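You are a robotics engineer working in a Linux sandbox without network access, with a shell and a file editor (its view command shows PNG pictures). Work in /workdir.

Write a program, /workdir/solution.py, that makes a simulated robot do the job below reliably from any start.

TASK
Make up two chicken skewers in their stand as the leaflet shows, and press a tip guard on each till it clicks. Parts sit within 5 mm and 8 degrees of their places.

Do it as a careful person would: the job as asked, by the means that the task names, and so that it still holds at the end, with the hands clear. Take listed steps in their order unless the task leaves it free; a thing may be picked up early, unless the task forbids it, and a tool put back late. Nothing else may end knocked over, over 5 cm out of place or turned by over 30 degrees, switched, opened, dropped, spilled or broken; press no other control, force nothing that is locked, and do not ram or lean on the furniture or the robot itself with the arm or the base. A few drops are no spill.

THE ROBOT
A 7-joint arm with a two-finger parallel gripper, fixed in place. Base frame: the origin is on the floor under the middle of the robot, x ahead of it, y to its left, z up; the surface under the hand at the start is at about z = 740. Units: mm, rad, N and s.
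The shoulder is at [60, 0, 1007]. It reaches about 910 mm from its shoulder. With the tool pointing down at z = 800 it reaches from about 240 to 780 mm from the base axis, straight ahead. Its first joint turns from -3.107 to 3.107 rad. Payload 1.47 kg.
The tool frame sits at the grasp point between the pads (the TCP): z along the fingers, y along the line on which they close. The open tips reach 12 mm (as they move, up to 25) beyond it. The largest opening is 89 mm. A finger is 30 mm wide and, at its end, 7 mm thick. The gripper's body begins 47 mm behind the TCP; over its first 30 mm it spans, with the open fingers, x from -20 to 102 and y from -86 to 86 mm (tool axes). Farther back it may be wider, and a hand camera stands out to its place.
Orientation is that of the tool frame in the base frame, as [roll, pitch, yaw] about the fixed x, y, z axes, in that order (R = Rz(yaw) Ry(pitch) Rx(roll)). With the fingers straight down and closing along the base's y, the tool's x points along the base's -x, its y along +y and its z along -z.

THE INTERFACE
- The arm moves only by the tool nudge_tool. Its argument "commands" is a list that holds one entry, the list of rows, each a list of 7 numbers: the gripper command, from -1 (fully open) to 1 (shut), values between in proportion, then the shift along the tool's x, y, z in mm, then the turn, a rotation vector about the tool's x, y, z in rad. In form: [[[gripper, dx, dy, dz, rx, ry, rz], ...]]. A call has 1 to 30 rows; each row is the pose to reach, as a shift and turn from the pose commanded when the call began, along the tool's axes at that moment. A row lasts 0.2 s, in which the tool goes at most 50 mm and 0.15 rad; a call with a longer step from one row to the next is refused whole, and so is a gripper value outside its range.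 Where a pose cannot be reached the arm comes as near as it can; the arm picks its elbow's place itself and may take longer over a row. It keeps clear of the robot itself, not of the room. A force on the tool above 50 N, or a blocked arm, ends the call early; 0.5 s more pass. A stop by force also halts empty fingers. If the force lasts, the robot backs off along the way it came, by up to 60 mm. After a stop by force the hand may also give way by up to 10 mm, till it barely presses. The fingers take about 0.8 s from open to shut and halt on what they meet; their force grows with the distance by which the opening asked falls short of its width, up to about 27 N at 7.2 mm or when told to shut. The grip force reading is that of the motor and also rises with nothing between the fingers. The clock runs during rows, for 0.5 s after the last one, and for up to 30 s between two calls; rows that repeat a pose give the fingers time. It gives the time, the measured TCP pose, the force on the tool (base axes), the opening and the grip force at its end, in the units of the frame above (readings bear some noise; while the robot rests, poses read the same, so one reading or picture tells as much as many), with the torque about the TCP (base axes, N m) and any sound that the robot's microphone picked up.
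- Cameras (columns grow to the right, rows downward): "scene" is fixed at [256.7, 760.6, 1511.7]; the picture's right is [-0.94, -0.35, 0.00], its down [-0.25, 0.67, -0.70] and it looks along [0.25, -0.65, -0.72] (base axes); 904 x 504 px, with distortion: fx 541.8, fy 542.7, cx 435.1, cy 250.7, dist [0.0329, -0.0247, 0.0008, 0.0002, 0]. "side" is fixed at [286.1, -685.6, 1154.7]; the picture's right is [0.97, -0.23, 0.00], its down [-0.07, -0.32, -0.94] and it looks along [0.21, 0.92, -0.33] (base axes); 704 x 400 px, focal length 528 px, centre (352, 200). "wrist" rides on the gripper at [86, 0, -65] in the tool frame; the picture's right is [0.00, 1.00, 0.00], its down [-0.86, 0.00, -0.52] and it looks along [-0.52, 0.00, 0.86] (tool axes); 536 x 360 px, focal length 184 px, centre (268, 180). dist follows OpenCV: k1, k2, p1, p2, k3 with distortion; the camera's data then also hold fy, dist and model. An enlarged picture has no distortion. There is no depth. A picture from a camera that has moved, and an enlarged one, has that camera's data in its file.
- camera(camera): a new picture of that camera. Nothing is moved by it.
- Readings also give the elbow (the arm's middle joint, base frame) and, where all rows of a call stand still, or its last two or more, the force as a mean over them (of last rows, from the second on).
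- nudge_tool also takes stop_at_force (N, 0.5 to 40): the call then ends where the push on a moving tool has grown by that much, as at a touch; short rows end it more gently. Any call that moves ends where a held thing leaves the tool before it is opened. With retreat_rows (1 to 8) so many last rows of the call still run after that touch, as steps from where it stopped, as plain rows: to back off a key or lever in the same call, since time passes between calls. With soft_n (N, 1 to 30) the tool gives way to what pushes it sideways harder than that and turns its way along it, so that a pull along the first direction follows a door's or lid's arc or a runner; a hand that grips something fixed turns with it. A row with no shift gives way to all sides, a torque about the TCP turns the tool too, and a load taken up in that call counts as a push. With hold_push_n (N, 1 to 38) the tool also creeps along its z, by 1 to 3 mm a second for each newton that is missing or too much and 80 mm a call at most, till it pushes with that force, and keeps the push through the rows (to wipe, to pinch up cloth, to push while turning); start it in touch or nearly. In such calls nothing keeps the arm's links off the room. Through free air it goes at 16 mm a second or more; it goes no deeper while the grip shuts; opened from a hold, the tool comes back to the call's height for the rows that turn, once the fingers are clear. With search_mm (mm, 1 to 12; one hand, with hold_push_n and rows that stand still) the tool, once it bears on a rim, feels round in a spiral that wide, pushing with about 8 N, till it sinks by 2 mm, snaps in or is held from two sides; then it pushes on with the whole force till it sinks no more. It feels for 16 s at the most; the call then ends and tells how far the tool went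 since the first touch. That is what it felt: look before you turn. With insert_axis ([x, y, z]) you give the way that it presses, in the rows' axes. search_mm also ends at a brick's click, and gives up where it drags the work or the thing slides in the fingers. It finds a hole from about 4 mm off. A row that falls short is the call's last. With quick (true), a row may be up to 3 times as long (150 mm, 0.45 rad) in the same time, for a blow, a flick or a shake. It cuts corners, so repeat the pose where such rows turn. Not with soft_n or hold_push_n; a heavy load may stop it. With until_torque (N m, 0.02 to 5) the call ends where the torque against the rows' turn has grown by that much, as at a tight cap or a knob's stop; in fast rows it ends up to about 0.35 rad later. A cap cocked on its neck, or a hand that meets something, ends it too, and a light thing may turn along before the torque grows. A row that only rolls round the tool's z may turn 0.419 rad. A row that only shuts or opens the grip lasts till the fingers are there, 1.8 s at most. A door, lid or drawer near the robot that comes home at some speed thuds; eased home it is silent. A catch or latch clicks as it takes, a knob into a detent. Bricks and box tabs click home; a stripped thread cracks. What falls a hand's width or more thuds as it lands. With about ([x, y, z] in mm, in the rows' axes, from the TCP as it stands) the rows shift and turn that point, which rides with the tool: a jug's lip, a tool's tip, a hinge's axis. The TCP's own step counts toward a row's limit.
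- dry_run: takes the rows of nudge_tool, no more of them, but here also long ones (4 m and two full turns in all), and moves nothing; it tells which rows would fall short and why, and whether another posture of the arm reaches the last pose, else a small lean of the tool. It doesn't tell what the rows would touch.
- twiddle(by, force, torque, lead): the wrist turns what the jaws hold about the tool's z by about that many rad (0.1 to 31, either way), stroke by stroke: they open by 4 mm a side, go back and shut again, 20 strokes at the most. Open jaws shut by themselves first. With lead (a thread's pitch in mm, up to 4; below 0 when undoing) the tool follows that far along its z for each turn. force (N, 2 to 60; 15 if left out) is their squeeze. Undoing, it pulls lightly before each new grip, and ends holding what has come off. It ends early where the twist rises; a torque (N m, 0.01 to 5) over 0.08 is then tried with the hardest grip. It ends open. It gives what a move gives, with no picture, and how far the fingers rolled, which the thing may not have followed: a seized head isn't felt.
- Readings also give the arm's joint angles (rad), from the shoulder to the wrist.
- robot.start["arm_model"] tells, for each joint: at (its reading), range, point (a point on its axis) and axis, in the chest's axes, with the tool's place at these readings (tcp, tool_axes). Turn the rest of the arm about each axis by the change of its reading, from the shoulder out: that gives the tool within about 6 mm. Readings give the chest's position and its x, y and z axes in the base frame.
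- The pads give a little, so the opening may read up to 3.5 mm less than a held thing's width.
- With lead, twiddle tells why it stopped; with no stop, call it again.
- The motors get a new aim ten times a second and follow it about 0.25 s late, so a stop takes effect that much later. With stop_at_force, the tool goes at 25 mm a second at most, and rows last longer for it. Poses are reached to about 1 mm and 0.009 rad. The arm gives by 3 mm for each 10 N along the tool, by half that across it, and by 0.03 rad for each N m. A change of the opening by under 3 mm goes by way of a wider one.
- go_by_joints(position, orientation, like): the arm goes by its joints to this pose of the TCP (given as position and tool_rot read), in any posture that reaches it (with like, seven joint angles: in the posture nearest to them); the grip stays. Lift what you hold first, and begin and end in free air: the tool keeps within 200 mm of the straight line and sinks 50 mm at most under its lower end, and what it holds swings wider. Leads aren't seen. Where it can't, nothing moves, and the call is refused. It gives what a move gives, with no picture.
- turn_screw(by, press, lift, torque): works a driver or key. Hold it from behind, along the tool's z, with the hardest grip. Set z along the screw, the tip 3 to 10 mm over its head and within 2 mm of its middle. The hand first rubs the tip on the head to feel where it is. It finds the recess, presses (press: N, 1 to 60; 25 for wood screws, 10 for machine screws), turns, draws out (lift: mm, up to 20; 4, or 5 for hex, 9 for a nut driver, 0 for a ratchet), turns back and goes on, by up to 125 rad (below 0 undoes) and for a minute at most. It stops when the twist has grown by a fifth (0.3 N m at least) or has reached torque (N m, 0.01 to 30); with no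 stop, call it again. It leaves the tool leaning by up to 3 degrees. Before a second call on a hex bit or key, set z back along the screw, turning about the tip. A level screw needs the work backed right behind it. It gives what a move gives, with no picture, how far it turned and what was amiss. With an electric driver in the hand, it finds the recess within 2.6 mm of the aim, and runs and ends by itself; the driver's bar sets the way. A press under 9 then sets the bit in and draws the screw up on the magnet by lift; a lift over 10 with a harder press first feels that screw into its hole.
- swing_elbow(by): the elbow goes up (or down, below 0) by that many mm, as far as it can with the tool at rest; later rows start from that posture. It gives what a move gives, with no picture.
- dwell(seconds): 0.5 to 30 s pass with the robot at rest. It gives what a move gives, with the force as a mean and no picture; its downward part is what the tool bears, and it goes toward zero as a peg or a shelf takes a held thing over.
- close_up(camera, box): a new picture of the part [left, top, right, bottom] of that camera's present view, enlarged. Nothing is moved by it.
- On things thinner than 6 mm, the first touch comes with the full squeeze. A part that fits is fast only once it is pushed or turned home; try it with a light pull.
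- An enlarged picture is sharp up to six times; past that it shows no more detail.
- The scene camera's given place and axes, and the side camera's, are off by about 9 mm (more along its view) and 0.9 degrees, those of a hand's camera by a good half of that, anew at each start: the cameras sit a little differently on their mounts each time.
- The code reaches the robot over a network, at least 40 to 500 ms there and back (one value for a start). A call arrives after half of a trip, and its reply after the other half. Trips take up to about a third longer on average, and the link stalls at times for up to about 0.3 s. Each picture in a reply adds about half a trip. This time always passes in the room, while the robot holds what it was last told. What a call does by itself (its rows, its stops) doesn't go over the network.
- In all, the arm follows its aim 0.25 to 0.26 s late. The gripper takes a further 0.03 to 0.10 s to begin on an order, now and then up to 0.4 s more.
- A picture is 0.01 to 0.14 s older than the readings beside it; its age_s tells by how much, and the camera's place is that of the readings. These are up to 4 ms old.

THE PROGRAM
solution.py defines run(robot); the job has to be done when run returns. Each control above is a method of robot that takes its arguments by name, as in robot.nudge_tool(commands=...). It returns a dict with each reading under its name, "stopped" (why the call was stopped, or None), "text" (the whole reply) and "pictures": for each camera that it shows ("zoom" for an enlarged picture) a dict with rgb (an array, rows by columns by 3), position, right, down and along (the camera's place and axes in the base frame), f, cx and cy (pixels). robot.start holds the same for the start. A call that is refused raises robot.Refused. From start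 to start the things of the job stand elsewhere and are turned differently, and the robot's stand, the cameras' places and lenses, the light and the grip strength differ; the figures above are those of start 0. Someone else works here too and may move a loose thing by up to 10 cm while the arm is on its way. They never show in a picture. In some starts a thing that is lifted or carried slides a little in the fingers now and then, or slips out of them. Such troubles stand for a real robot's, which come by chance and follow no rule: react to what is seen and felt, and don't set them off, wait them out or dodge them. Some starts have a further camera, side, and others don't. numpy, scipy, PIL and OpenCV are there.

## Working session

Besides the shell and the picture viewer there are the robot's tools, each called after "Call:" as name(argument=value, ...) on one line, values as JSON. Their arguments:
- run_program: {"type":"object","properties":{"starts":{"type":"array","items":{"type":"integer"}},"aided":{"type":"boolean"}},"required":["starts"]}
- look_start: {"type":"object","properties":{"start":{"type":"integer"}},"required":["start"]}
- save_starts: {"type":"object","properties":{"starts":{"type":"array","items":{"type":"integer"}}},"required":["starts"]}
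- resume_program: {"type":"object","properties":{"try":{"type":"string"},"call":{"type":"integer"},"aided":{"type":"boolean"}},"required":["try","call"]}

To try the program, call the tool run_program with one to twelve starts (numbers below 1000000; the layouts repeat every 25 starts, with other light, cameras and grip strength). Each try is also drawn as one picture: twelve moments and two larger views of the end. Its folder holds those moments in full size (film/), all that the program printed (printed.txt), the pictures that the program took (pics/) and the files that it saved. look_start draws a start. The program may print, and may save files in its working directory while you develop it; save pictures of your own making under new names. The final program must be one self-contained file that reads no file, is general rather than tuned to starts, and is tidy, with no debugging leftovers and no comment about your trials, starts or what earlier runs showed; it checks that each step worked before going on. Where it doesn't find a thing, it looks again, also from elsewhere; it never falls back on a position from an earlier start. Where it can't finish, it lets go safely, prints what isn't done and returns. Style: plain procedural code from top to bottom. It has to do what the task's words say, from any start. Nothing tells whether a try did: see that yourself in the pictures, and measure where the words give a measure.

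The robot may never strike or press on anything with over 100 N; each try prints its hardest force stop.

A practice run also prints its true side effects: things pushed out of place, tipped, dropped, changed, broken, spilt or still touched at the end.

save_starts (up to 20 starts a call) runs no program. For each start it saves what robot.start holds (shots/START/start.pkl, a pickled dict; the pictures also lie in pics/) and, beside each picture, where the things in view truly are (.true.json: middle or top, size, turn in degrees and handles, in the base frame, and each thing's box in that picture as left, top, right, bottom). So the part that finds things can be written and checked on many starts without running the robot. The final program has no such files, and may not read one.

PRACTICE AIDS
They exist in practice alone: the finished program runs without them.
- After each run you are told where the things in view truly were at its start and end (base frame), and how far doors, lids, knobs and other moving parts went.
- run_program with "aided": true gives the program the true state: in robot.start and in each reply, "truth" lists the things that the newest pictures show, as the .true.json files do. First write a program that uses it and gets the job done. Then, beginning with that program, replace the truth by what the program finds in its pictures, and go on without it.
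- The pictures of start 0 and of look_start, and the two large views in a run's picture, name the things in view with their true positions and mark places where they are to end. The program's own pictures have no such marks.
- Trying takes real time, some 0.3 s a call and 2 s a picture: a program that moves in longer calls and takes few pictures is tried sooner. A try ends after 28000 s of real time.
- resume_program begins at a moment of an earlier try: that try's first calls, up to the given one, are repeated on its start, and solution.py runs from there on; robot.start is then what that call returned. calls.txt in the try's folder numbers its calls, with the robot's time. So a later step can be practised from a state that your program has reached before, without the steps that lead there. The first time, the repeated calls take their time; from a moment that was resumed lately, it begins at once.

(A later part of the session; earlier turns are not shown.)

```bash
cd /workdir && cat src/30_look.py src/35_relief.py src/40_spot.py src/45_pose.py src/50_find.py
```

```text
def make_view(picture, mount):
    rgb = picture["rgb"].astype(np.float32) / 255
    axes = np.column_stack([picture["right"], picture["down"], picture["along"]])
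    tone = cv2.cvtColor(rgb, cv2.COLOR_RGB2Lab) * np.float32([1, 2, 2])
    return dict(rgb=rgb, tone=cv2.GaussianBlur(tone, (0, 0), 0.8), eye=np.array(picture["position"], float),
                axes=Rotation.from_matrix(axes).as_matrix(), mount=mount, f=picture["f"],
                centre=np.array([picture["cx"], picture["cy"]]) - 0.5)


def snap(job, target, span, share=1.0):
    """Enlarged wrist picture that shows about span mm around the target, from the upper share of the view."""
    lens = dict(job.lens, eye=job.place + job.axes @ job.lens["eye"], axes=job.axes @ job.lens["axes"])
    size = np.array(lens["rgb"].shape[1::-1])
    depth = (target - lens["eye"]) @ lens["axes"][:, 2]
    half = size / 2 * np.clip(span * lens["f"] / depth / size[1], 1 / 6, 0.98)
    middle = np.maximum(np.minimum(project(lens, target), size * [1, share] - half), half)
    box = np.concatenate([middle - half, middle + half]).tolist()
    return make_view(job.robot.close_up(camera="wrist", box=box)["pictures"]["zoom"], lens["mount"])


def eye_place(job, over, nearest=380, farthest=730):
    """The place for the wrist camera, at travel height and within reach, that is nearest over a point."""
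    radius = np.clip(distance(over, job.shoulder), nearest, farthest)
    return np.append(job.shoulder[:2] + radius * unit((over - job.shoulder)[:2]), TRAVEL_HEIGHT + 110)


def look(job, target, offset, span):
    """Picture of the target from above, the camera standing off by about offset; None if out of reach."""
    outward = (target + offset - job.shoulder) * [1, 1, 0]
    for limits in ((), (430, 660), (480, 590)):
        eye = eye_place(job, target + offset, *limits)
        tilt = np.arctan2((eye - target) @ unit(outward), eye[2] - target[2]) - 15 * DEGREE
        axes = hand_axes(heading(outward), np.clip(tilt, -45 * DEGREE, 10 * DEGREE))
        place = eye - axes @ job.lens["eye"]
        place[2] = TRAVEL_HEIGHT + 29
        joints = postures(job, place, axes)
        if joints and travel(job, place, axes, joints[0]):
            return snap(job, target, span, 0.555)
    return None


def ground_grid(place, axes, size, pitch):
    """Points of a level grid round a place; rows run along the axes' y."""
    x, y = np.meshgrid(*[np.arange(-side / 2, side / 2 + pitch / 2, pitch) for side in size])
    return place + x[..., None] * axes[:, 0] + y[..., None] * axes[:, 1]


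def in_picture(view, points):
    pixels = project(view, points)
    return np.all((pixels > 1) & (pixels < np.array(view["rgb"].shape[1::-1]) - 2), -1)


def greenness(views, grid):
    """For each grid point: 1 where the views show the board's green, -1 where not, 0 if unseen."""
    votes, counts = np.zeros((2, *grid.shape[:2]), np.float32)
    for view in views:
        hue, saturation, _ = cv2.split(cv2.cvtColor(cv2.GaussianBlur(view["rgb"], (0, 0), 1), cv2.COLOR_RGB2HSV))
        green = np.float32((hue > 105) & (hue < 175) & (saturation > 0.2))
        seen = in_picture(view, grid)
        votes += seen * (2 * sample(green, project(view, grid)) - 1)
        counts += seen
    return votes / np.maximum(counts, 1)


def colour_gains(views, grid):
    """Factors that undo the camera's colour cast and brightness, judged by the board."""
    colours = [sample(view["rgb"], project(view, grid))[greenness([view], grid) > 0.9] for view in views]
    return BOARD_COLOUR / np.median(np.concatenate(colours), 0)


def find_rectangle(views, sign, size, place, headings, area, pitch):
    """Pose of the best green (sign 1) or green-rimmed (-1) rectangle of a size."""
    inner = np.array(size[::-1]) // (2 * pitch) * 2 + 1
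    inside = np.pad(np.ones(inner, np.float32), 3)
    band = inside - np.pad(np.ones(inner - 6, np.float32), 6)
    pattern = (inside / inside.sum() + band / band.sum()) / 4 - (1 - inside) / (1 - inside).sum() / 2
    found = []
    for angle in headings:
        grid = ground_grid(place, turn(angle * UP), area, pitch)
        scores = sign * cv2.filter2D(greenness(views, grid), -1, pattern, borderType=cv2.BORDER_CONSTANT)
        found.append((grid.reshape(-1, 3)[scores.argmax()], turn(angle * UP), scores.max()))
    return max(found, key=lambda entry: entry[2])[:2]


def find_board(job, pictures):
    """Locate the green board roughly in the pictures, then in wrist views that cover it. Gives those views."""
    centre = job.shoulder * [1, 1, 0] + (TABLE_TOP + BOARD_SIZE[2]) * UP
    views = [make_view(picture, [np.zeros(3), np.eye(3)]) for picture in pictures]
    place, axes = find_rectangle(views, 1, BOARD_SIZE[:2], centre, np.arange(0, np.pi, 0.06), (2200, 2200), 10)
    angles = heading(axes[:, 0] * np.sign(axes[:, 0] @ (place - centre))) + np.linspace(-0.1, 0.1, 11)
    views = [view for view in (look(job, place + y * axes[:, 1], 0, 380) for y in (-300, 0, 300)) if view]
    job.board = find_rectangle(views, 1, BOARD_SIZE[:2], place, angles, (600, 1300), 6)
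    return views


def measure_stand(job, views):
    """Find the stand, and with close views from all round it also how the wrist camera sits."""
    angles = heading(job.board[1][:, 0]) + np.linspace(-0.3, 0.3, 21)
    place, axes = find_rectangle(views, -1, (70, 180), job.board[0], angles, BOARD_SIZE[:2], 3)
    top, close = place + 34 * UP, []
    for bearing, tilt, height, aside in ((0, -25, 240, 0), (60, 0, 220, 0), (130, 20, 190, 30), (130, -10, 280, -50),
                                         (-60, -25, 280, 60), (-130, 20, 190, -30), (-130, -5, 230, 40)):
        azimuth = heading(top - job.shoulder) + bearing * DEGREE
        hand = hand_axes(azimuth, tilt * DEGREE)
        eye = top + turn(azimuth * UP) @ [height * np.tan((tilt + 22) * DEGREE), -aside, height]
        joints = postures(job, eye - hand @ job.lens["eye"], hand)
        if joints and travel(job, eye - hand @ job.lens["eye"], hand, joints[0]):
            close.append(snap(job, top, 175))
    fits = []
    for reaches in ([14, 12, 10], [24, 20, 16, 12, 10], [10, 10, 10]):
        job.lens["mount"][:] = np.zeros(3), np.eye(3)
        fits.append((*fit(close, STAND, place, axes, reaches + [8, 6, 4, 3, 2, 1.5, 1, 1, 1],
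                          np.eye(6)[[0, 1, 2, 5]], job.lens["mount"]), list(job.lens["mount"])))
    *job.stand, quality, job.lens["mount"][:] = max(fits, key=lambda entry: entry[2])
    return len(close) >= 5 and quality > 0.35


def find_fixtures(job):
    """Measure the board, the stand and the trays."""
    pictures = list(job.robot.start["pictures"].values())
    for bearing in (0, 0.8, -0.8, 0):
        views = find_board(job, pictures)
        if measure_stand(job, views):
            break
        look(job, turn(bearing * UP) @ [550, 0, TABLE_TOP], 0, 380)
        pictures += [job.robot.camera(camera=name)["pictures"][name] for name in ("scene", "wrist")]
    else:
        raise RuntimeError("the stand was not found")
    level = np.append(job.board[0][:2], job.stand[0][2])
    job.board = fit(views, [(slab(*BOARD_SIZE[:2], [0], 1), 0, 400)], level, job.board[1],
                    [16, 12, 8, 5, 3, 2], ON_TABLE)[:2]
    job.gains = colour_gains(views, ground_grid(*job.board, BOARD_SIZE[:2], 10))
    angles = heading(job.board[1][:, 0]) + np.linspace(-0.3, 0.3, 21)
    job.trays = []
    for size in TRAY_SIZES:
        place, axes = find_rectangle(views, -1, size, job.board[0], angles, BOARD_SIZE[:2], 3)
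        job.trays.append(fit(views, [(slab(*size, [1, 12], 14), 0, 120)], place, axes, [6, 4, 3, 2], ON_TABLE)[:2])
    job.ground = fixed_relief(job)


def hole_place(job, side):
    return job.stand[0] + job.stand[1] @ HOLES[side]


def follow_stand(job, views):
    """Check in the views that the stand is where it was, and measure it anew if not."""
    reaches = [6, 4, 3, 2, 1.5, 1]
    place, _, quality = fit(views, STAND, *job.stand, reaches, ON_TABLE)
    if quality > FAINT_FIT / 2 and distance(place, job.stand[0]) < 1.5:
        return
    views = look_round(job, job.stand[0], 380)
    angles = heading(job.stand[1][:, 0]) + np.linspace(-0.5, 0.5, 31)
    starts = job.stand, find_rectangle(views, -1, (70, 180), job.stand[0], angles, (300, 410), 3)
    *pose, quality = max((fit(views, STAND, *start, [12, 9] + reaches, ON_TABLE) for start in starts),
                         key=lambda entry: entry[2])
    if quality > FAINT_FIT / 2:
        job.stand = pose
        job.ground = fixed_relief(job)
def relief_cells(job, points):
    """Column and row of points in the height map, a 1 mm grid in the board's axes."""
    cells = (points[..., :2] - job.board[0][:2]) @ job.board[1][:2, :2] + np.array(RELIEF_SIZE) / 2 + 0.5
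    return np.clip(cells.astype(np.int32), 0, np.int32(RELIEF_SIZE) - 1)


def height_above(job, relief, points):
    cells = relief_cells(job, points)
    return points[..., 2] - relief[cells[..., 1], cells[..., 0]]


def raise_relief(job, relief, points):
    """Add a convex body to the height map."""
    layer = cv2.fillConvexPoly(np.zeros_like(relief), cv2.convexHull(relief_cells(job, points)), points[:, 2].max())
    np.maximum(relief, layer, out=relief)


def fixed_relief(job):
    """Height map of the table, the leaflet, the board with its rests, the stand, the trays and the arm's foot."""
    place, axes = job.board
    x, y = np.meshgrid(*[np.arange(side) - side / 2 for side in RELIEF_SIZE])
    relief = np.float32(place[2] - BOARD_SIZE[2] + np.clip((x - 180) * 1.4, 0, 275) * (np.abs(y) < 260) + 900 * (x > 400))
    bodies = [(job.board, slab(*BOARD_SIZE[:2], [0], 1))] + [(job.stand, part[0]) for part in STAND[:2]]
    bodies += [(job.board, slab(12, 28, [19], 1) + [*rest, 0]) for rest in BOARD_RESTS]
    bodies += [((job.shoulder, np.eye(3)), lathe([(90, 0)]))]
    for (place, axes), points in bodies:
        raise_relief(job, relief, place + points @ axes.T)
    for (place, axes), size in zip(job.trays, TRAY_SIZES):
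        for inset, height in ((0, 12), (14, 4)):
            rim = place + slab(*np.subtract(size, inset), [0], 12) @ axes.T
            cv2.fillConvexPoly(relief, cv2.convexHull(relief_cells(job, rim)), place[2] + height)
    return relief


def present_relief(job, without=None):
    """The height map with the standing skewers and the loose parts, save one."""
    relief = job.ground.copy()
    for side, filled in job.filled.items():
        for ring in ((4, TIP_HEIGHT), (19 if filled > COLLAR_HEIGHT else 13, filled)):
            raise_relief(job, relief, hole_place(job, side) + lathe([ring]))
    for thing in job.things:
        if thing is without or thing.score < SURE_SCORE:
            continue
        if thing.pose:
            for points, _, _ in SHAPES[thing.kind]:
                raise_relief(job, relief, thing.pose[0] + points @ thing.pose[1].T)
        else:
            foot = thing.place - height_above(job, job.ground, thing.place) * UP
            raise_relief(job, relief, foot + lathe([BULK[thing.kind]]))
    return relief
def roundness(grey):
    """How much of a ring of a guard's size shows round each pixel of a 1 mm grid."""
    down, right = np.gradient(cv2.GaussianBlur(np.log(grey + 0.05), (0, 0), 0.8))
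    strength = np.hypot(down, right) + 1e-6
    clear = strength ** 2 / (strength ** 2 + 0.006 ** 2) * (strength / cv2.dilate(strength, np.ones((3, 3))))
    total = 0
    for angle in np.arange(24) * np.pi / 12:
        along = np.float32([np.cos(angle), np.sin(angle)])
        match = clear * ((right * along[0] + down * along[1]) / strength) ** 12
        total += np.max([cv2.warpAffine(match, np.column_stack([np.eye(2), -radius * along]), grey.shape[::-1])
                         for radius in (7, 8, 9)], 0)
    return total / 24


def hidden(job, eye, points):
    """Whether the stand or a skewer on it lies between the eye and the points."""
    local = (points - job.stand[0]) @ job.stand[1]
    rays = (eye - points) @ job.stand[1]
    rays /= rays[..., 2:]
    covered = np.all(np.abs(local + rays * (34 - local[..., 2:]))[..., :2] < [20, 70], -1) & (local[..., 2] < 34)
    for side, height in product(job.filled, range(40, 220, 15)):
        covered |= ((distance(local + rays * (height - local[..., 2:]), HOLES[side]) < 26)
                    & (height > local[..., 2]) & (distance(local, HOLES[side]) > 10))
    return covered


def likeness(job, view, grid):
    """For each kind of part, how much each point of a 1 mm grid looks like its middle (1: typical)."""
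    rgb = sample(view["rgb"], project(view, grid))
    red, green, blue = cv2.split(np.log(cv2.GaussianBlur(rgb, (0, 0), 1) * job.gains + 0.005))
    red, blue = red - green, blue - green
    warm = (red > 0.15) & (red < 0.7)
    colours = dict(tomato=(red >= 0.7, 0.7), chicken=(warm & (red + blue > -0.02), 0.85),
                   skewer=(warm & (red + blue < 0.01), 0.6),
                   pepper=((red < 0.03) & (blue < -0.2) & (blue < red - 0.08), 0.75))
    scores = {kind: cv2.GaussianBlur(np.float32(mask), (0, 0), 8) / usual for kind, (mask, usual) in colours.items()}
    pale = np.float32((np.abs(red) < 0.15) & (np.abs(blue) < 0.19) & (green > -1.8))
    return dict(scores, guard=roundness(rgb.mean(2)) * (cv2.GaussianBlur(pale, (0, 0), 2.5) > 0.7) / 0.88)


def well_seen(job, view, target, places):
    """Whether places lie near a view's target, well inside the picture, steeply under it and in the open."""
    rays = view["eye"] - places
    inside = np.all([in_picture(view, places + [x, y, 0]) for x in (-12, 12) for y in (-12, 12)], 0)
    return (inside & (distance(places, target) < 170)
            & (np.linalg.norm(rays[..., :2], axis=-1) < 0.8 * rays[..., 2]) & ~hidden(job, view["eye"], places))


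def spot(job, view, target):
    """Kind, rough place and score of all that looks like a loose part round the target."""
    grid = ground_grid(np.append(target[:2], job.board[0][2] + 8), job.board[1], (380, 380), 1)
    found, kept = [], []
    for kind, scores in likeness(job, view, grid).items():
        peaks = (scores > 0.5) & (scores == cv2.dilate(scores, np.ones((19, 19))))
        found += [SimpleNamespace(kind=kind, place=place, score=score, pose=None)
                  for place, score in zip(grid[peaks], scores[peaks])]
    for thing in sorted(found, key=lambda thing: 0.5 * (thing.kind == "guard") - thing.score):
        if all(np.linalg.norm(thing.place - other.place) > (42 if thing.kind == other.kind == "skewer" else 19)
               for other in kept):
            kept.append(thing)
    return [thing for thing in kept if on_worktop(job, thing.place) and well_seen(job, view, target, thing.place)]


def on_worktop(job, place):
    """Whether a place lies on or close by the board, and not on the leaflet behind it."""
    x, y, _ = (place - job.board[0]) @ job.board[1]
    return -200 < x < (190 if abs(y) < 290 else 280) and abs(y) < 520

def vote_middles(job, views, kind, near):
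    """The points round near that look most like such a part's middle in all views: upright at rest, and at all."""
    grid = ground_grid(near, np.eye(3), (100, 100), 1)
    points = np.concatenate([ground_grid(near + z * UP, np.eye(3), (36, 36), 1) for z in range(-16, 30, 2)])
    votes = 0
    for view in views:
        rays = camera_pose(view)[0] - points
        level = points + rays * (near[2] - points[..., 2:]) / rays[..., 2:]
        votes += sample(likeness(job, view, grid)[kind], (level - grid[0, 0])[..., :2])
    resting = np.abs(height_above(job, job.ground, points) - min(HEIGHT[kind] / 2, 17)) <= 1
    return points.reshape(-1, 3)[[(votes + 9 * resting).argmax(), votes.argmax()]]


def trial_axes(kind, lean):
    """Orientations from which to start fitting a part that leans by so many degrees."""
    count = max(1, round(np.sin(lean * DEGREE) * dict(skewer=60, tomato=16).get(kind, 10)))
    spins = range(0, 360 if count == 1 else 90, 22) if kind == "chicken" else (0,)
    return [Rotation.from_euler("ZYZ", [360 * step / count, lean, spin], degrees=True).as_matrix()
            for step in range(count) for spin in spins]


def best_fits(views, kind, starts, reaches, count=1, free=np.eye(6)):
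    fits = [fit(views, SHAPES[kind], place, axes, reaches, free) for place, axes, *_ in starts]
    return sorted(fits, key=lambda entry: -entry[2])[:count]


def find_pose(job, views, kind, near):
    """Place, axes and quality of the best fit of a part that lies about at near."""
    resting, anywhere = vote_middles(job, views, kind, near)
    found = []
    for lean in LEANS[kind]:
        if kind == "skewer":
            starts = [(anywhere + 68 * axes[:, 2], axes) for axes in trial_axes(kind, lean)]
            starts = [(place + slide * axes[:, 2], axes) for place, axes, _ in best_fits(views, kind, starts, [6, 4, 2], 3)
                      for slide in range(-16, 17, 4)]
        else:
            starts = [(anywhere if lean % 180 else resting, axes) for axes in trial_axes(kind, lean)]
            starts = best_fits(views, kind, starts, [3, 3, 2], 2, np.eye(6) if lean % 180 else ON_TABLE)
        if kind == "chicken":
            starts = [(place, axes @ turn([flip, 0, 0]) @ turn(quarter * np.pi / 2 * UP))
                      for place, axes, _ in starts for flip in (0, np.pi) for quarter in range(4)]
        place, axes, quality = best_fits(views, kind, starts, [3, 2, 1.5, 1, 1])[0]
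        body = np.concatenate([points for points, _, _ in SHAPES[kind]])
        gap = height_above(job, job.ground, place + body @ axes.T).min()
        found.append((place, axes, quality - 0.04 * max(gap - (6 if kind == "skewer" else 2.5), 0)))
    place, axes, quality = max(found, key=lambda entry: entry[2] + 0.05 * entry[1][2, 2] ** 2)
    gap = height_above(job, job.ground, place) - HEIGHT[kind] / 2
    if abs(axes[2, 2]) > np.cos((12 if kind == "guard" else 5) * DEGREE) and abs(gap) < 3:
        level = turn(np.cross(axes[:, 2], UP) * np.sign(axes[2, 2])) @ axes
        place, axes, _ = fit(views, SHAPES[kind], place - gap * UP, level, [1.5, 1], ON_TABLE)
    return place, axes, quality


def scan(job, target, offset=0):
    """Look down at a place and bring the list of loose parts there up to date."""
    view = look(job, target, offset, 260)
    if view is None:
        return
    unseen = [thing for thing in job.things if not well_seen(job, view, target, thing.place)]
    for new in spot(job, view, target):
        old = min((thing for thing in job.things if thing.kind == new.kind), default=None,
                  key=lambda thing: distance(thing.place, new.place))
        apart = distance(old.place, new.place) / (2 if new.kind == "skewer" else 1) if old else np.inf
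        if apart < 19:
            unseen = [thing for thing in unseen if thing is not old]
        unseen.append(old if apart < 9 and old.pose else new)
    job.things = unseen


def survey(job, round_=0):
    """Look over the whole board and its margins; later rounds look from other places."""
    place, axes = job.board
    offset = turn(2.4 * round_ * UP) @ [90, 0, 0] * (round_ > 0)
    for row, y in enumerate(np.linspace(-430, 430, 6)):
        for x in (-110, 80)[::(-1) ** row]:
            scan(job, place + axes @ [x, y, 8], offset)


def eye_ring(job, target, radii, phase=0.0):
    return [eye_place(job, target + turn((step + phase) * np.pi / 6 * UP) @ [radius, 0, 0])
            for radius in radii for step in range(12)]


def look_round(job, target, span, count=3, phase=0.0, watch=()):
    """Views of a target from well spread places that have the watched points in clear sight."""
    eyes = eye_ring(job, target, (170, 90), phase)
    eyes = [eye for eye in eyes if not any(hidden(job, eye, point) for point in watch)] or eyes
    chosen = [min(eyes[:len(eyes) // 2 + 1], key=lambda eye: distance(eye, job.place))]
    while len(chosen) < count:
        chosen.append(max(eyes, key=lambda eye: min(min(distance(eye, other) for other in chosen), 290)))
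    return [view for view in (look(job, target, eye - target, span) for eye in chosen) if view]


def examine(job, kind, near):
    """Look again for a part listed near a place and measure its pose. Gives the part, or None."""
    eyes = [eye for eye in eye_ring(job, near, (0, 90, 170)) if not hidden(job, eye, near)]
    scan(job, near, eyes[0] - near if eyes else 0)
    thing = min((thing for thing in job.things if thing.kind == kind and distance(thing.place, near) < 30),
                key=lambda thing: distance(thing.place, near), default=None)
    if thing is None:
        return None
    for phase in (0, 0.5)[:1 + (thing.score >= SURE_SCORE)]:
        views = look_round(job, thing.place, 340 if kind == "skewer" else 100, 3, phase, [thing.place])
        if kind == "skewer" and len(views) > 1:
            middle = find_pose(job, views, kind, thing.place)[0]
            views = look_round(job, middle, 200, 3, phase, [thing.place, middle])
        if len(views) > 1:
            place, axes, quality = find_pose(job, views, kind, thing.place)
            if quality > GOOD_FIT:
                thing.pose, thing.views, thing.score = (place, axes), views, 1.0
                thing.place = place - (68 * axes[:, 2] if kind == "skewer" else 0)
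                return thing
    thing.score, thing.pose = min(thing.score, SURE_SCORE), None
    return None
```

```bash
cd /workdir && cat src/60_plan.py src/70_act.py src/90_run.py
```

```text
def hand_points(width, opening):
    """Points on the hand, and on the room that its fingers sweep between two openings."""
    inner, outer = width / 2, opening / 2
    boxes = [((-15, 15), (inner, outer + 7), (-20, 25.2), 3), ((-11, 11), (outer + 7, outer + 14), (-20, 16), 4),
             ((-21, 21), (outer, outer + 26), (-48, -13), 6), ((-20, 20), (outer + 26, outer + 54), (-80, -33), 7),
             ((-23, 23), (0, 56), (-75, -45), 7), ((-40, 40), (0, 56), (-160, -75), 8),
             ((-60, -40), (0, 21), (-133, -75), 7), ((40, 70), (0, 12), (-140, -82), 8),
             ((70, 120), (0, 22), (-106, -54), 7)]
    points = []
    for *sides, pitch in boxes:
        block = np.stack(np.meshgrid(*[np.linspace(*side, int(np.ptp(side) / pitch) + 2) for side in sides]), -1)
        surface = np.ones(block.shape[:3], bool)
        surface[1:-1, 1:-1, 1:-1] = False
        points += [block[surface], block[surface] * [1, -1, 1]]
    return np.concatenate(points)


def room_below(job, relief, points, places, axes):
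    """How far the hand could still sink from each of the places."""
    return height_above(job, relief, np.asarray(places)[:, None] + points @ axes.T).min(1)


def arm_middles(job, joints):
    """Centres of balls that cover the wrist and the part of the forearm that is clear of the arm's foot."""
    _, axes, points, directions = arm_pose(job, joints)
    forearm = [middle + side * directions[5] for middle in np.linspace(points[3], points[5], 8) for side in (-60, 0, 60)]
    return ([middle for middle in forearm if distance(middle, job.shoulder) > 160]
            + [points[6] - back * axes[:, 2] for back in (30, 65, 100)])


def way_down(job, relief, points, place, axes, lift, hang=0):
    """A posture high up from which the arm gets to a pose, the last lift mm straight down; or None."""
    above = place + lift * UP
    top = max(TRAVEL_HEIGHT + max(hang, -(points @ axes[2]).min()), above[2])
    belly = lathe([(r, -np.sqrt(52 ** 2 - r ** 2)) for r in range(2, 52, 7)])
    for inward in (0, 70, -70, 140):
        high = np.append(place[:2], top) + inward * unit((job.shoulder - place) * [1, 1, 0])
        if inward and room_below(job, relief, points, np.linspace(above, high, 30), axes).min() < 15:
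            continue
        for first in postures(job, high, axes):
            joints = first
            for stop in ((high + above) / 2, place):
                last, joints = joints, solve_joints(job, stop, axes, joints)
                if joints is None or np.abs(joints - last).max() > 0.9:
                    break
                if room_below(job, relief, belly, arm_middles(job, joints), np.eye(3)).min() < 8:
                    break
            else:
                return SimpleNamespace(high=high, above=above, place=place, axes=axes, joints=first)
    return None


def failures(job, place, axes):
    """How often the hand, turned about like this, has failed at this place."""
    return sum(distance(place, where) < 15 and np.linalg.norm(turn_between(axes, how)) < 0.4
               for where, how in job.failed)


def release_options(job, reliefs, points, kind, goal, tilt, holds):
    """For each hold, the costs and tool poses with which a part held at this tilt is let go at the goal."""
    square = goal.yaw is not None
    options = [[] for _ in holds]
    for azimuth in (goal.yaw + np.arange(4) * np.pi / 2 if square else np.arange(12) * np.pi / 6):
        axes = hand_axes(azimuth, tilt - goal.lean)
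        places = goal.place + GRIP_SPOT.get(kind, 0) * UP - holds @ axes.T
        tight, roomy = (np.maximum(1 - room_below(job, relief, points, places, axes), 0) for relief in reliefs)
        awkward = 0.15 * abs(abs(wrap(azimuth - heading(goal.place - job.shoulder))) - 1.7)
        awkward += 3 * failures(job, goal.place, axes) + 2 * (kind == "skewer" and tilt < 40 * DEGREE)
        for index in np.flatnonzero(tight <= goal.fall):
            cost = 0.08 * tight[index] + min(0.02 * (roomy - tight)[index], 1.5) + awkward
            options[index].append((cost, places[index] + tight[index] * UP, axes))
    return [sorted(entries, key=lambda entry: entry[0]) for entries in options]


def grasp_options(job, reliefs, points, thing, goal, any_side):
    """All grasps that leave room for the hand at the part and at the goal, with their costs and releases."""
    kind, (middle, frame) = thing.kind, thing.pose
    holds = np.array([[x, 0, z] for x in (0, 4, -4, 8, -8) for z in HOLD_DEPTHS[kind]], float)
    hold_costs = 0.015 * holds[:, 0] ** 2 + 0.015 * (holds[:, 2] - HOLD_DEPTHS[kind][0]) ** 2
    ends = [frame] if kind in ("skewer", "guard") else [frame, frame * [1, -1, -1]]
    azimuths = np.arange(24) * np.pi / 12 if any_side else np.arange(4) * np.pi / 2
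    options = []
    for tilt in (tilt for tilt in TILTS if -1.1 < tilt - goal.lean < 1.6):
        releases = None
        for end, azimuth in product(ends, azimuths):
            axes = end @ hand_axes(azimuth + (kind != "chicken") * heading(end[2]), tilt)
            if axes[2, 2] > -0.52 or abs(axes[2, 1]) > 0.65:
                continue
            releases = releases or release_options(job, reliefs, points[1], kind, goal, tilt, holds)
            usable = np.flatnonzero([len(entries) for entries in releases])
            places = middle + GRIP_SPOT.get(kind, 0) * frame[:, 2] - holds[usable] @ axes.T
            margin = 1.4 if is_level(frame) else 2.5
            tight, roomy = (room_below(job, *pair, places, axes) > margin for pair in zip(reliefs, points))
            cost = 2 * (1 + axes[2, 2]) + 6 * abs(axes[2, 1]) + 0.2 * (end is not frame)
            cost += 3 * failures(job, middle, axes)
            for index, place, spacious in zip(usable[tight], places[tight], roomy[tight]):
                for extra, *release in releases[index]:
                    part_x = release[1] @ axes.T @ frame[:, 0]
                    askew = goal.yaw is not None and abs(wrap(heading(part_x) - goal.yaw)) > 0.5
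                    options.append((cost + hold_costs[index] + 1.5 * (not spacious) + extra + 0.7 * askew,
                                    (place, axes), release, spacious))
    return sorted(options, key=lambda entry: entry[0])


def plan_move(job, thing, goal, by_corners=False):
    """The best way that the arm can follow to take a part and let it go at the goal, or None."""
    relief = present_relief(job, thing)
    reliefs = [cv2.dilate(relief, cv2.getStructuringElement(cv2.MORPH_ELLIPSE, (size, size))) for size in (5, 11)]
    any_side = by_corners or thing.kind != "chicken"
    openings = WIDTH[thing.kind] + 8 * by_corners + np.array([8, 22 if thing.kind == "skewer" else 14])
    points = [hand_points(WIDTH[thing.kind], opening) for opening in openings]
    hang = HEIGHT[thing.kind] / 2 + GRIP_SPOT.get(thing.kind, 0) + 20
    hopeless = set()
    for cost, grasp, release, spacious in grasp_options(job, reliefs, points, thing, goal, any_side):
        keys = (0, grasp[1].tobytes()), (1, release[1].tobytes())
        if hopeless.intersection(keys):
            continue
        ways = (way_down(job, reliefs[1], points[1], *grasp, 55),
                way_down(job, reliefs[1], points[1], *release, goal.depth + 25, hang))
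        if all(ways):
            return SimpleNamespace(thing=thing, goal=goal, take=ways[0], leave=ways[1], cost=cost,
                                   opening=openings[int(spacious)], release=openings[1])
        hopeless.update(key for key, way in zip(keys, ways) if not way)
    return None


def plan_detour(job, thing):
    """A way to set a part down on a free spot, more upright, from where it can be taken better."""
    relief = present_relief(job, thing)
    grid = ground_grid(*job.board, RELIEF_SIZE, 1)[:-1, :-1]
    flat = (cv2.morphologyEx(relief, cv2.MORPH_GRADIENT, np.ones((3, 3))) < 1) & (np.abs(relief - grid[..., 2]) < 5)
    merit = np.minimum(cv2.distanceTransform(np.uint8(flat), cv2.DIST_L2, 5), 50 + HEIGHT[thing.kind] / 4)
    merit -= 0.3 * np.maximum(np.abs(distance(grid, job.shoulder) - 480) - 130, 0)
    merit -= 0.3 * np.maximum(200 - distance(grid, job.stand[0]), 0)
    ground = np.append(grid.reshape(-1, 3)[merit.argmax(), :2], relief.flat[merit.argmax()])
    body = np.concatenate([points for points, _, _ in SHAPES[thing.kind]])
    for lean in np.array((90,) if thing.kind == "skewer" else (0, 90, 120)) * DEGREE:
        rise = -(body @ turn([0, lean, 0])[2]).min() - GRIP_SPOT.get(thing.kind, 0)
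        goal = SimpleNamespace(place=ground + rise * UP, yaw=None, lean=lean, depth=10, fall=8 if lean else 3)
        plan = plan_move(job, thing, goal) or thing.kind == "chicken" and plan_move(job, thing, goal, True)
        if plan:
            return plan
    return None
def choose_plan(job, kind, goal):
    """Look for parts of a kind, those hemmed in by the stand first, and plan to bring one to the goal."""
    for round_ in range(4):
        if round_:
            survey(job, round_ - 1)
        plans, measured, checked = [], [], []
        while not any(plan.cost < 3.2 for plan in plans):
            left = [thing for thing in job.things
                    if thing.kind == kind and all(distance(thing.place, place) > 12 for place in checked)]
            if not left:
                break
            near = min(left, key=lambda thing: distance(thing.place, job.stand[0] + 60 * job.stand[1][:, 0])
                       + 1e4 * max(0.75 - thing.score, 0)).place
            checked.append(near)
            thing = examine(job, kind, near)
            if thing:
                checked.append(thing.place)
                measured.append(thing)
                plan = plan_move(job, thing, goal)
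                if not plan and distance(thing.place, job.stand[0]) < 150:
                    detour = plan_detour(job, thing)
                    if detour:
                        return detour
                plans += [plan] if plan else []
        if plans:
            return min(plans, key=lambda plan: plan.cost)
        for thing in measured:
            plan = plan_detour(job, thing)
            if plan:
                return plan
    raise RuntimeError(f"no {kind} was found that the hand can take")


def come_above(job, way):
    """Bring the hand down to just above a place. If it can't get there, it stays high up."""
    if not travel(job, way.high, way.axes, way.joints):
        return False
    for step in (30, 10, 5):
        if glide(job, way.above, step):
            return True
        if job.reading["stopped"]:
            break
    glide(job, way.high)
    return False


def withdraw(job, way):
    """Go back up the way that the hand came down."""
    for _ in range(3):
        if job.place[2] < way.above[2] - 2:
            glide(job, np.append(job.aim[0][:2], way.above[2]), 10)
        if glide(job, way.high, axes=way.axes) or job.place[2] > way.high[2] - 15:
            return
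    raise RuntimeError("the hand can't get back up")


def holding(job, kind):
    return job.opening == 0 and WIDTH[kind] * 0.6 < job.reading["finger_gap"] < WIDTH[kind] + 11


def see_held(job, kind, guess):
    """Pose of the held part in the tool's frame as a picture shows it, or the guess if the picture is unclear."""
    place, axes = job.place + job.axes @ guess[0], job.axes @ guess[1]
    views = [snap(job, place, HEIGHT[kind] + 50)]
    free = block_diag(job.axes.T * [[0.3], [0.1], [0.3]], job.axes.T * [[0.03], [0.3], [0.03]])
    reaches = [4, 3, 2, 1.5, 1, 1]
    found = fit(views, SHAPES[kind], place, axes, reaches, free)
    starts = [(place + job.axes @ [x, 0, z], turn(angle * job.axes[:, 1]) @ axes)
              for x, z, angle in product((-10, -5, 0, 5, 10), (-5, 0, 5), (-0.2, 0, 0.2))]
    other = best_fits(views, kind, starts, reaches, 1, free)[0]
    place, axes, quality = other if other[2] > found[2] + 0.12 else found
    return ((place - job.place) @ job.axes, job.axes.T @ axes) if quality > GOOD_FIT else guess


def pick_up(job, plan):
    """Take the planned part and lift it.

    Gives its pose in the tool's frame, as measured on the worktop and as seen in the hand; None if the hand is empty.
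    """
    thing, way, held = plan.thing, plan.take, None
    kind, pose = thing.kind, thing.pose
    thing.pose = None
    set_fingers(job, plan.opening)
    if come_above(job, way):
        view = snap(job, pose[0], HEIGHT[kind] + 50)
        free = ON_TABLE if is_level(pose[1]) else np.eye(6)
        place, axes, _ = fit(thing.views + [view] * 2, SHAPES[kind], *pose, [2, 1.5, 1], free)
        there, _, quality = fit([view], SHAPES[kind], place, axes, [3, 2, 1.5, 1], ON_TABLE)
        grasp = way.place + (place - pose[0]) * [1, 1, 0]
        if quality > FAINT_FIT and distance(there, place) < 2.5:
            glide(job, grasp, 5, stop_at_force=4)
        if np.linalg.norm(job.place - grasp) < 3:
            set_fingers(job, 0)
            if holding(job, kind):
                gripped = (place - job.place) @ job.axes * [1, 0, 1], job.axes.T @ axes
                held = SimpleNamespace(pose=gripped, seen=see_held(job, kind, gripped))
            else:
                set_fingers(job, plan.opening)
        withdraw(job, way)
    if held:
        job.things = [other for other in job.things if distance(other.place, thing.place) > 12]
    else:
        job.failed.append((pose[0], way.axes))
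    return held


def line_up(plan, middle, frame):
    """Tool place and axes with which a part, held at this pose in the tool's frame, stands upright on its seat."""
    height, axes = HEIGHT[plan.thing.kind], plan.leave.axes
    upward = frame[:, 2] * np.sign(axes[2] @ frame[:, 2])
    lean = np.cross(axes @ upward, UP)
    axes = turn(unit(lean) * np.clip(np.linalg.norm(lean) - 1 / height, 0, 0.3)) @ axes
    return plan.goal.place - height / 2 * UP - axes @ (middle - height / 2 * upward), axes


def slide_home(job, plan, held):
    """Lower the held part over the tip or into the hole, feeling round if it meets the rim. Tells if it went in."""
    kind, way = plan.thing.kind, plan.leave
    force, spread = (9, 0.8) if kind == "skewer" else (5, 1.6)
    for attempt in range(12):
        if not holding(job, kind):
            return False
        seen = see_held(job, kind, held.seen)
        slid = held.pose[0] + seen[0] - held.seen[0], seen[1] @ held.seen[1].T @ held.pose[1]
        seat, axes = line_up(plan, *(seen if attempt % 3 == 2 else slid))
        seat += turn(2.4 * attempt * UP) @ [spread * np.sqrt(max(attempt - 2, 0)), 0, 0]
        mouth = seat + plan.goal.depth * UP
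        if not glide(job, mouth + 6 * UP, 5, axes):
            continue
        glide(job, mouth - 9 * UP, 2, stop_at_force=force)
        if job.place[2] < mouth[2] - 5.5:
            glide(job, np.append(seat[:2], max(seat[2], way.place[2])), 5, stop_at_force=force)
            if job.place[2] < max(mouth[2] - 16, seat[2] + 5):
                return holding(job, kind)
        glide(job, np.append(job.aim[0][:2], mouth[2] + 10), 5)
    return False


def press_guard(job, plan):
    """Press the held guard down until it clicks, with a fresh grip and more force if it doesn't at once."""
    place = job.place
    for force in (12, 20, 28):
        glide(job, place - (1 + force / 2) * UP, 1, stop_at_force=force)
        if job.clicked:
            return
        set_fingers(job, plan.release)
        glide(job, place, 5)
        set_fingers(job, 0)


def deliver(job, plan, held):
    """Bring the held part to the stand and let it go on its seat. If it won't go there, it stays in the hand."""
    if not come_above(job, plan.leave):
        return
    job.clicked = False
    if slide_home(job, plan, held):
        if plan.thing.kind == "guard":
            press_guard(job, plan)
        set_fingers(job, plan.release)
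    withdraw(job, plan.leave)


def set_down(job, way, opening):
    """Put the held part down on the worktop."""
    if come_above(job, way):
        glide(job, way.place, 5, stop_at_force=3)
        set_fingers(job, opening)
        withdraw(job, way)


def is_seated(job, kind, goal):
    """Whether pictures from round the stand show such a part at the goal. They also tell if the stand has moved."""
    yaws = np.arange(12) * np.pi / 6 if kind == "chicken" else [0]
    for phase in (0, 0.5):
        views = look_round(job, (2 * goal.place + job.stand[0]) / 3, 240, 3, phase, [goal.place])
        starts = [(goal.place, turn(yaw * UP)) for yaw in yaws]
        place, axes, quality = best_fits(views, kind, starts, [6, 4, 3, 2, 1.5, 1])[0]
        follow_stand(job, views)
        if quality > (FAINT_FIT if kind == "skewer" else GOOD_FIT) and abs(place - goal.place)[2] < 5:
            return True
    return False


def next_goal(job, kind, side, yaw):
    """Where the middle of the next part on a side belongs, how deep it goes on, and how far it may slide by itself."""
    if kind == "skewer":
        foot, depth = -HOLE_DEPTH, HOLE_DEPTH
    else:
        foot = TIP_HEIGHT - GUARD_DEPTH if kind == "guard" else job.filled[side]
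        depth = TIP_HEIGHT - foot
    return SimpleNamespace(place=hole_place(job, side) + (foot + HEIGHT[kind] / 2) * UP, lean=0, depth=depth,
                           yaw=None if yaw is None else heading(job.stand[1][:, 0]) + yaw * DEGREE,
                           fall=np.clip(depth - HOLE_DEPTH, 0, 32))


def add_part(job, kind, side, yaw):
    """Fetch a part and mount it on one side of the stand, starting over whenever a step doesn't work."""
    job.failed = []
    for _ in range(10):
        goal = next_goal(job, kind, side, yaw)
        plan = choose_plan(job, kind, goal)
        held = pick_up(job, plan)
        if not held:
            continue
        if holding(job, kind) and plan.goal is goal:
            deliver(job, plan, held)
        elif holding(job, kind):
            set_down(job, plan.leave, plan.release)
        if holding(job, kind):
            job.failed.append((plan.goal.place, plan.leave.axes))
            set_down(job, plan.take, plan.opening)
            if holding(job, kind):
                break
        elif plan.goal is goal and is_seated(job, kind, goal):
            if kind == "guard" and not job.clicked:
                raise RuntimeError("a tip guard is on its tip but did not click")
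            job.filled[side] = COLLAR_HEIGHT if kind == "skewer" else TIP_HEIGHT - goal.depth + HEIGHT[kind]
            return
        elif job.opening:
            scan(job, plan.goal.place)
        else:
            survey(job)
    raise RuntimeError(f"the {kind} would not go on")
def begin(robot):
    """What is known at the start: the arm, its readings and the wrist camera in the tool's frame."""
    job = SimpleNamespace(robot=robot, opening=FULL_OPENING, clicked=False, things=[], filled={}, failed=[])
    job.arm = {name: np.array(value, float) for name, value in robot.start["arm_model"].items()}
    job.chest = np.array(robot.start["chest position"], float)
    job.shoulder = job.chest + job.arm["point"][0]
    note(job, robot.start)
    lens = make_view(robot.start["pictures"]["wrist"], [np.zeros(3), np.eye(3)])
    job.lens = dict(lens, eye=(lens["eye"] - job.place) @ job.axes, axes=job.axes.T @ lens["axes"])
    return job


def let_go(job):
    """Lower whatever the hand still holds until it touches, open the fingers and rise clear."""
    if job.opening == 0 and job.reading["finger_gap"] > 2:
        glide(job, np.append(job.place[:2], TABLE_TOP + 28), 5, stop_at_force=3)
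        set_fingers(job, job.reading["finger_gap"] + 14)
    glide(job, np.append(job.place[:2], max(job.place[2], TRAVEL_HEIGHT + 60)), 15)


def run(robot):
    job = begin(robot)
    steps = [(kind, side, yaws and yaws[side]) for kind, yaws in RECIPE for side in (0, 1)]
    try:
        find_fixtures(job)
        survey(job)
        while steps:
            add_part(job, *steps[0])
            steps.pop(0)
        print("Both skewers are made up and both tip guards have clicked.")
    except (RuntimeError, robot.Refused) as trouble:
        print(f"Stopped: {trouble}.")
        print("Not done:", ", ".join(f"{kind} ({('left', 'right')[side]})" for kind, side, _ in steps))
    let_go(job)
```

```bash
cd /workdir && cat dev/trace.py dev/full.py rep.py off.py t10.py t19.py ed.py; ls runs | tail -15; ls runs/020_start103 | head; ls runs/020_start103/pics | wc -l
```

```text
import pickle as _pk, sys as _sys, time as _time
np.set_printoptions(precision=2,suppress=True,linewidth=200)
_D=dict(views=[],calls=[],n=0); _LOG=open('trace.txt','w')
def log(*a): print(*a,file=_LOG,flush=True)
def _stack():
    f=_sys._getframe(2); out=[]
    while f and f.f_code.co_name!='run':
        if not f.f_code.co_name.startswith(('<','_')): out.append(f.f_code.co_name)
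        f=f.f_back
    return out
def _dump(job):
    _pk.dump(dict(_D,job={k:v for k,v in vars(job).items() if k in ('arm','chest','shoulder','board','stand','trays','gains','lens')}),open('trace.pkl','wb'))
_snap=snap
def snap(job,target,span,*a):
    v=_snap(job,target,span,*a); v['n']=len(_D['views'])
    _D['views'].append(dict({k:x for k,x in v.items() if k in('eye','axes','f','centre','n')},target=target,span=span,p=job.place,R=job.axes,gap=job.reading['finger_gap'],stack=_stack(),truth=_D.get('truth'),call=_D['n']))
    return v
_SKIP=('stopped','text','clock','position','tool_rot','wrist_force','torque','finger_gap','grasp_force','elbow',"joints allow a turn about the tool's z of",'chest position','chest axes','truth','pictures','arm_model','joint angles')
class _Spy:
    def __init__(s,r): s.r=r; s.start=r.start; s.Refused=r.Refused; _D['truth0']=r.start.get('truth')
    def __getattr__(s,n):
        def _f(**k):
            try: r=getattr(s.r,n)(**k)
            except s.Refused as e:
                log('   REFUSED',n,'/'.join(_stack()[::-1]),{a:np.round(b,2) for a,b in k.items() if a not in('commands','camera')},str(e)[:150]); raise
            _D['n']+=1
            if r.get('truth') is not None: _D['truth']=r['truth']
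            if 'position' in r:
                st=_stack()
                if 'look' not in st or r['stopped']:
                    log('  #%d'%_D['n'],'t%.0f'%r['clock'],'/'.join(st[:3][::-1]),r['position'],'F',r['wrist_force'],'gap',r['finger_gap'],(r['stopped'] or '')[:90],{a:b for a,b in r.items() if a not in _SKIP and not a.startswith('stopped')} or '')
            return r
        return _f
_KIND={'chicken cube':'chicken','green pepper ring':'pepper','cherry tomato':'tomato','tip guard':'guard','steel skewer':'skewer'}
def _near(p,kind=None):
    T=[t for t in _D.get('truth') or [] if _KIND.get(t['name']) and kind in (None,_KIND[t['name']])]
    if not T: return ''
    t=min(T,key=lambda t:np.linalg.norm(np.array(t['centre'])-p)); return 'TRUTH %s d%s yaw%d tilt%d'%(_KIND[t['name']],(np.array(t['centre'])-p).round(1),t['yaw'],t['tilt'])
def _wrap(name,after):
    f=globals()[name]
    def _g(*a,**k):
        r=f(*a,**k); after(r,*a,**k); return r
    globals()[name]=_g
def _plan(r,job,thing,goal,*a):
    if not r: log('plan NONE',thing.kind,thing.place); return
    log('plan',thing.kind,thing.place,'cost%.1f'%r.cost,'hold',(thing.pose[0]-r.take.place)@r.take.axes,'tilt%.0f'%-np.degrees(np.arctan2(r.leave.axes[2,0],-r.leave.axes[2,2])),'az %.0f->%.0f'%(heading(r.take.axes[:,0])/DEGREE,heading(r.leave.axes[:,0])/DEGREE),'open',r.opening,'goal',goal.place)
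def _snapped(r,job,target,*a):
    st=_D['views'][-1]['stack']
    if 'look' not in st and 'measure_stand' not in st: log('   view',r['n'],st[:1],_near(target))
    T=[t for t in _D.get('truth') or [] if t['name'] in _KIND]
    for t in T:
        key=(t['name'],*np.round(np.array(t['centre'])/1).tolist())
        seen=_D.setdefault('seen',[(x['name'],*x['centre']) for x in _D['truth0']])
        if np.linalg.norm(np.array(t['centre'])-job.place)>40 and not any(k[0]==key[0] and np.linalg.norm(np.subtract(k[1:],key[1:]))<2.5 for k in seen):
            seen.append(key); log('NEWPLACE',key,t['yaw'],t['tilt'])
_wrap('plan_move',_plan); _wrap('snap',_snapped)
_wrap('find_pose',lambda r,job,views,kind,near: log('pose',kind,[v['n'] for v in views],r[0],'tilt%.0f'%np.degrees(np.arccos(np.clip(r[1][2,2],-1,1))),'q%.2f'%r[2],_near(r[0],kind)))
_wrap('survey',lambda r,job,*a: log('survey',' '.join('%s%.2f'%(t.kind[:2],t.score) for t in sorted(job.things,key=lambda t:(t.kind,-t.score)))))
_wrap('see_held',lambda r,job,kind,held: log('held',kind,r[0],'moved',r[0]-held[0],'turned',np.degrees(turn_between(held[1],r[1]))))
_wrap('is_seated',lambda r,job,kind,goal: log('SEATED' if r else 'NOT_SEATED',kind,_near(goal.place,kind),'stand',job.stand[0],[t['centre'] for t in _D.get('truth') or [] if t['name']=='skewer stand']))
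_wrap('slide_home',lambda r,*a: r or log('SLIDE_FAILED'))
_wrap('set_down',lambda r,*a: log('SET_DOWN'))
_wrap('pick_up',lambda r,*a: r or log('PICK_FAILED'))
_wrap('fit',lambda r,views,shape,p,*a: _stack()[0] in('see_held','pick_up','follow_stand','measure_stand') and log('   fit',_stack()[0],'q%.2f'%r[2],r[0]-p))
_wrap('best_fits',lambda r,views,kind,st,*a: _stack()[0] in('see_held','is_seated') and log('   best',_stack()[0],kind,'q%.2f'%r[0][2],r[0][0]-st[len(st)//2][0]))
_wrap('begin',lambda r,robot: _D.update(job=r))
_run=run
def run(robot):
    t=_time.process_time()
    try: _run(_Spy(robot))
    except Exception:
        import traceback; s=traceback.format_exc(); log(s); print(s[-300:])
    finally: _dump(_D.pop('job')); log('cpu',_time.process_time()-t)
"""short report of run folders"""
import sys,glob,re,numpy as np
for d in sorted(sum([glob.glob('runs/'+a+'*') for a in sys.argv[1:]],[])):
    L=open(d+'/trace.txt').read().split('\n'); print('==',d,L[-2][:40]); n='';tries=0;qs={};last=''
    for l in L:
        m=re.match(r'  (#\d+)',l)
        if m: n=m.group(1)
        if l.startswith('held'):
            tries+=1; mv=np.array(re.findall(r'\[(.*?)\]',l)[1].split(),float); tu=np.array(re.findall(r'\[(.*?)\]',l)[2].split(),float)
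            if np.linalg.norm(mv)>3.2 or np.linalg.norm(tu)>6 or not mv.any(): print(' ',n,l[:130])
        m=re.match(r'   (fit|best) (\w+) (\w+ )?q(-?[\d.]+)',l)
        if m and m.group(2,1)!=('see_held','best'): qs.setdefault(m.group(2)+('_sk' if m.group(3)=='skewer ' else ''),[]).append(float(m.group(4)))
        if 'SEATED' in l:
            if tries>1 or 'NOT' in l: print(' ',n,'tries',tries,l[:70])
            tries=0
        elif l.startswith('NEWPLACE'):
            if float(l.split(',')[3].split(')')[0])<815: print(' ',n,l)
        elif re.search(r'FAILED|SET_DOWN|plan NONE|out of reach|leant|Error|thud',l) or ('stopped' in l and 'as much as' not in l) or (l.startswith('survey') and int(n[1:])>60): print(' ',n,l[:250].strip())
        elif 'REFUSED' in l and 'REFUSED' in last and 'come_above' in l: print(' ',n,'REFUSED twice')
        last=l
    print('  minq',{k:min(v) for k,v in qs.items()},'refused',sum('REFUSED' in l for l in L))
from core import *
import core
from mont import mont,save,lab,truth,board_of
import pickle,glob,os,time,sys
np.set_printoptions(precision=2,suppress=True,linewidth=200)
def load(d,pick=None):
    d=d if os.path.isdir(d) else sorted(glob.glob('runs/*_start'+d))[-1]
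    D=pickle.load(open(d+'/trace.pkl','rb')); job=SimpleNamespace(**D['job']); job.things=[]; job.filled={}
    fs=sorted(glob.glob(d+'/pics/*_zoom.png'),key=lambda f:int(os.path.basename(f).split('_')[0])); V=[]
    for v,f in zip(D['views'],fs):
        if pick and not pick(v): continue
        a=v['axes']; V.append(dict(v,**make_view(dict(rgb=cv2.imread(f)[...,::-1],right=a[:,0],down=a[:,1],along=a[:,2],position=v['eye'],f=v['f'],cx=v['centre'][0]+.5,cy=v['centre'][1]+.5),job.lens['mount'])))
    return job,V,D
def u8(v,g=1): return (np.clip(v['rgb'] if isinstance(v,dict) else v,0,1)**g*255).astype(np.uint8)
def draw(v,shape,p,R,k=1,im=None,g=1,col=(255,0,255)):
    im=cv2.resize(u8(v,g),None,fx=k,fy=k,interpolation=cv2.INTER_CUBIC) if im is None else im
    for u in outline(v,shape,p,R)[1]: cv2.circle(im,tuple(int(round(x)) for x in (u+.5)*k-.5),1,col,-1)
    return im
def crop(v,p,im,size):
    k=im.shape[1]/v['rgb'].shape[1]; return cv2.getRectSubPix(im,(size,size),tuple(map(float,np.round(np.clip(project(v,p)*k,0,np.array(im.shape[1::-1])-1)))))
from mont import load_run
KIND={'chicken cube':'chicken','green pepper ring':'pepper','cherry tomato':'tomato','tip guard':'guard','steel skewer':'skewer'}
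def load9(s):
    V,T=load_run(f'runs/009_start{s}'); mount=[np.zeros(3),np.eye(3)]
    V=[dict(make_view(v,mount),tag=v['tag']) for v in V]; m,B=board_of(T); C=[v for v in V if v['tag']=='cal']
    p,R,q=fit(C,STAND,m+B@[20,0,754],B,[14,12,10,8,6,4,3,2,1,1,1],np.eye(6)[[0,1,2,5]],mount)
    job=SimpleNamespace(stand=(p,R),board=(p-R@[20,0,0],R),trays=[(p+R@[-20,250,0],R),(p+R@[10,-200,0],R)],things=[],filled={},shoulder=np.array([60,0,1007.]))
    job.ground=fixed_relief(job)
    return job,V,T
from off import *
from mont import start
def mk(s):
    job=begin(SimpleNamespace(start=start(s))); T=truth(s); m,B=board_of(T); m[2]=754
    job.board=(m,B); job.stand=(m+B@[20,0,0],B); job.trays=[(m+B@[0,250,0],B),(m+B@[30,-200,0],B)]; job.ground=fixed_relief(job)
    for t in T:
        if t['name'] not in KIND: continue
        k=KIND[t['name']]; c=np.array(t['centre']); R=turn(t['yaw']*DEGREE*UP)
        if k=='skewer': R=R@turn([-np.pi/2,0,0])
        elif t['tilt']: R=(B if abs(((c-m)@B)[1])<440 else turn(np.pi/2*UP)@B)@turn([0,-t['tilt']*DEGREE,0])
        else: c[2]+=HEIGHT[k]/2-height_above(job,job.ground,c)
        job.things.append(SimpleNamespace(kind=k,place=c-(k=='skewer')*68*R[:,2],score=1,pose=None,true=(c,R)))
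    return job
if __name__=='__main__':
  for s in map(int,sys.argv[1:]):
    job=mk(s); out=[]; t0=time.time(); holes=[job.stand[0]+job.stand[1]@[0,y,34] for y in (45,-45)]
    for k,yaws in RECIPE:
        for i in (0,1):
            goal=next_goal(job,k,i,yaws and yaws[i])
            plan=None
            for th in [t for t in job.things if t.kind==k]:
                th.pose=th.true; p=plan_move(job,th,goal)
                if p and (not plan or p.cost<plan.cost): plan=p
                if plan and plan.cost<3.2: break
            if not plan:
                if not [t for t in job.things if t.kind==k]: out.append('--'); continue
                plan=plan_detour(job,th); out.append(('DETOUR' if plan else 'NONE')+str((k,*((th.place-job.stand[0])@job.stand[1])[:2].round().tolist(),round(wrap(heading(th.pose[1][:,0])-heading(job.stand[1][:,0]),np.pi/2)/DEGREE))).replace(' ',''))
            if plan:
                th=plan.thing; hold=(th.pose[0]-plan.take.place)@plan.take.axes
                out.append('%s%.1f/t%.0f/f%.0f%s'%(k[0],plan.cost,-np.degrees(np.arctan2(plan.leave.axes[2,0],-plan.leave.axes[2,2])),(plan.leave.place+plan.leave.axes@hold-plan.goal.place)[2],'!'*int(plan.opening<plan.release)))
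            job.things=[t for t in job.things if t is not th]
            job.filled[i]=31 if k=='skewer' else 165-goal.depth+HEIGHT[k]
    print(s,'%.0fs'%(time.time()-t0),' '.join(out).replace('-0','0'))
from off import *
ns=list(map(int,sys.argv[2:]))
job,V,D=load(sys.argv[1],lambda v:v['n'] in ns)
save('v/a.png',mont([lab(u8(v,.8),v['n']) for v in V],3))
import re,glob
def sub(old,new,files='src/*.py'):
    hits=[f for f in glob.glob('/workdir/'+files) if old in open(f).read()]
    assert len(hits)==1 and open(hits[0]).read().count(old)==1,(old,hits)
    s=open(hits[0]).read(); open(hits[0],'w').write(s.replace(old,new))
def fn(name,new,files='src/*.py'):
    for f in glob.glob('/workdir/'+files):
        s=open(f).read(); m=re.search(r'^def %s\(.*?(?=^\S|\Z)'%name,s,re.S|re.M)
        if m: open(f,'w').write(s[:m.start()]+(new.strip('\n')+'\n\n\n' if new.strip() else '')+s[m.end():]); return
    raise KeyError(name)
015_start114
016_start0
017_start0
018_start104
019_start0
020_start101
020_start102
020_start103
020_start105
020_start106
020_start107
020_start108
020_start109
020_start110
020_start114
calls.txt
film
film.png
pics
printed.txt
solution.py
trace.pkl
trace.txt
454
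```

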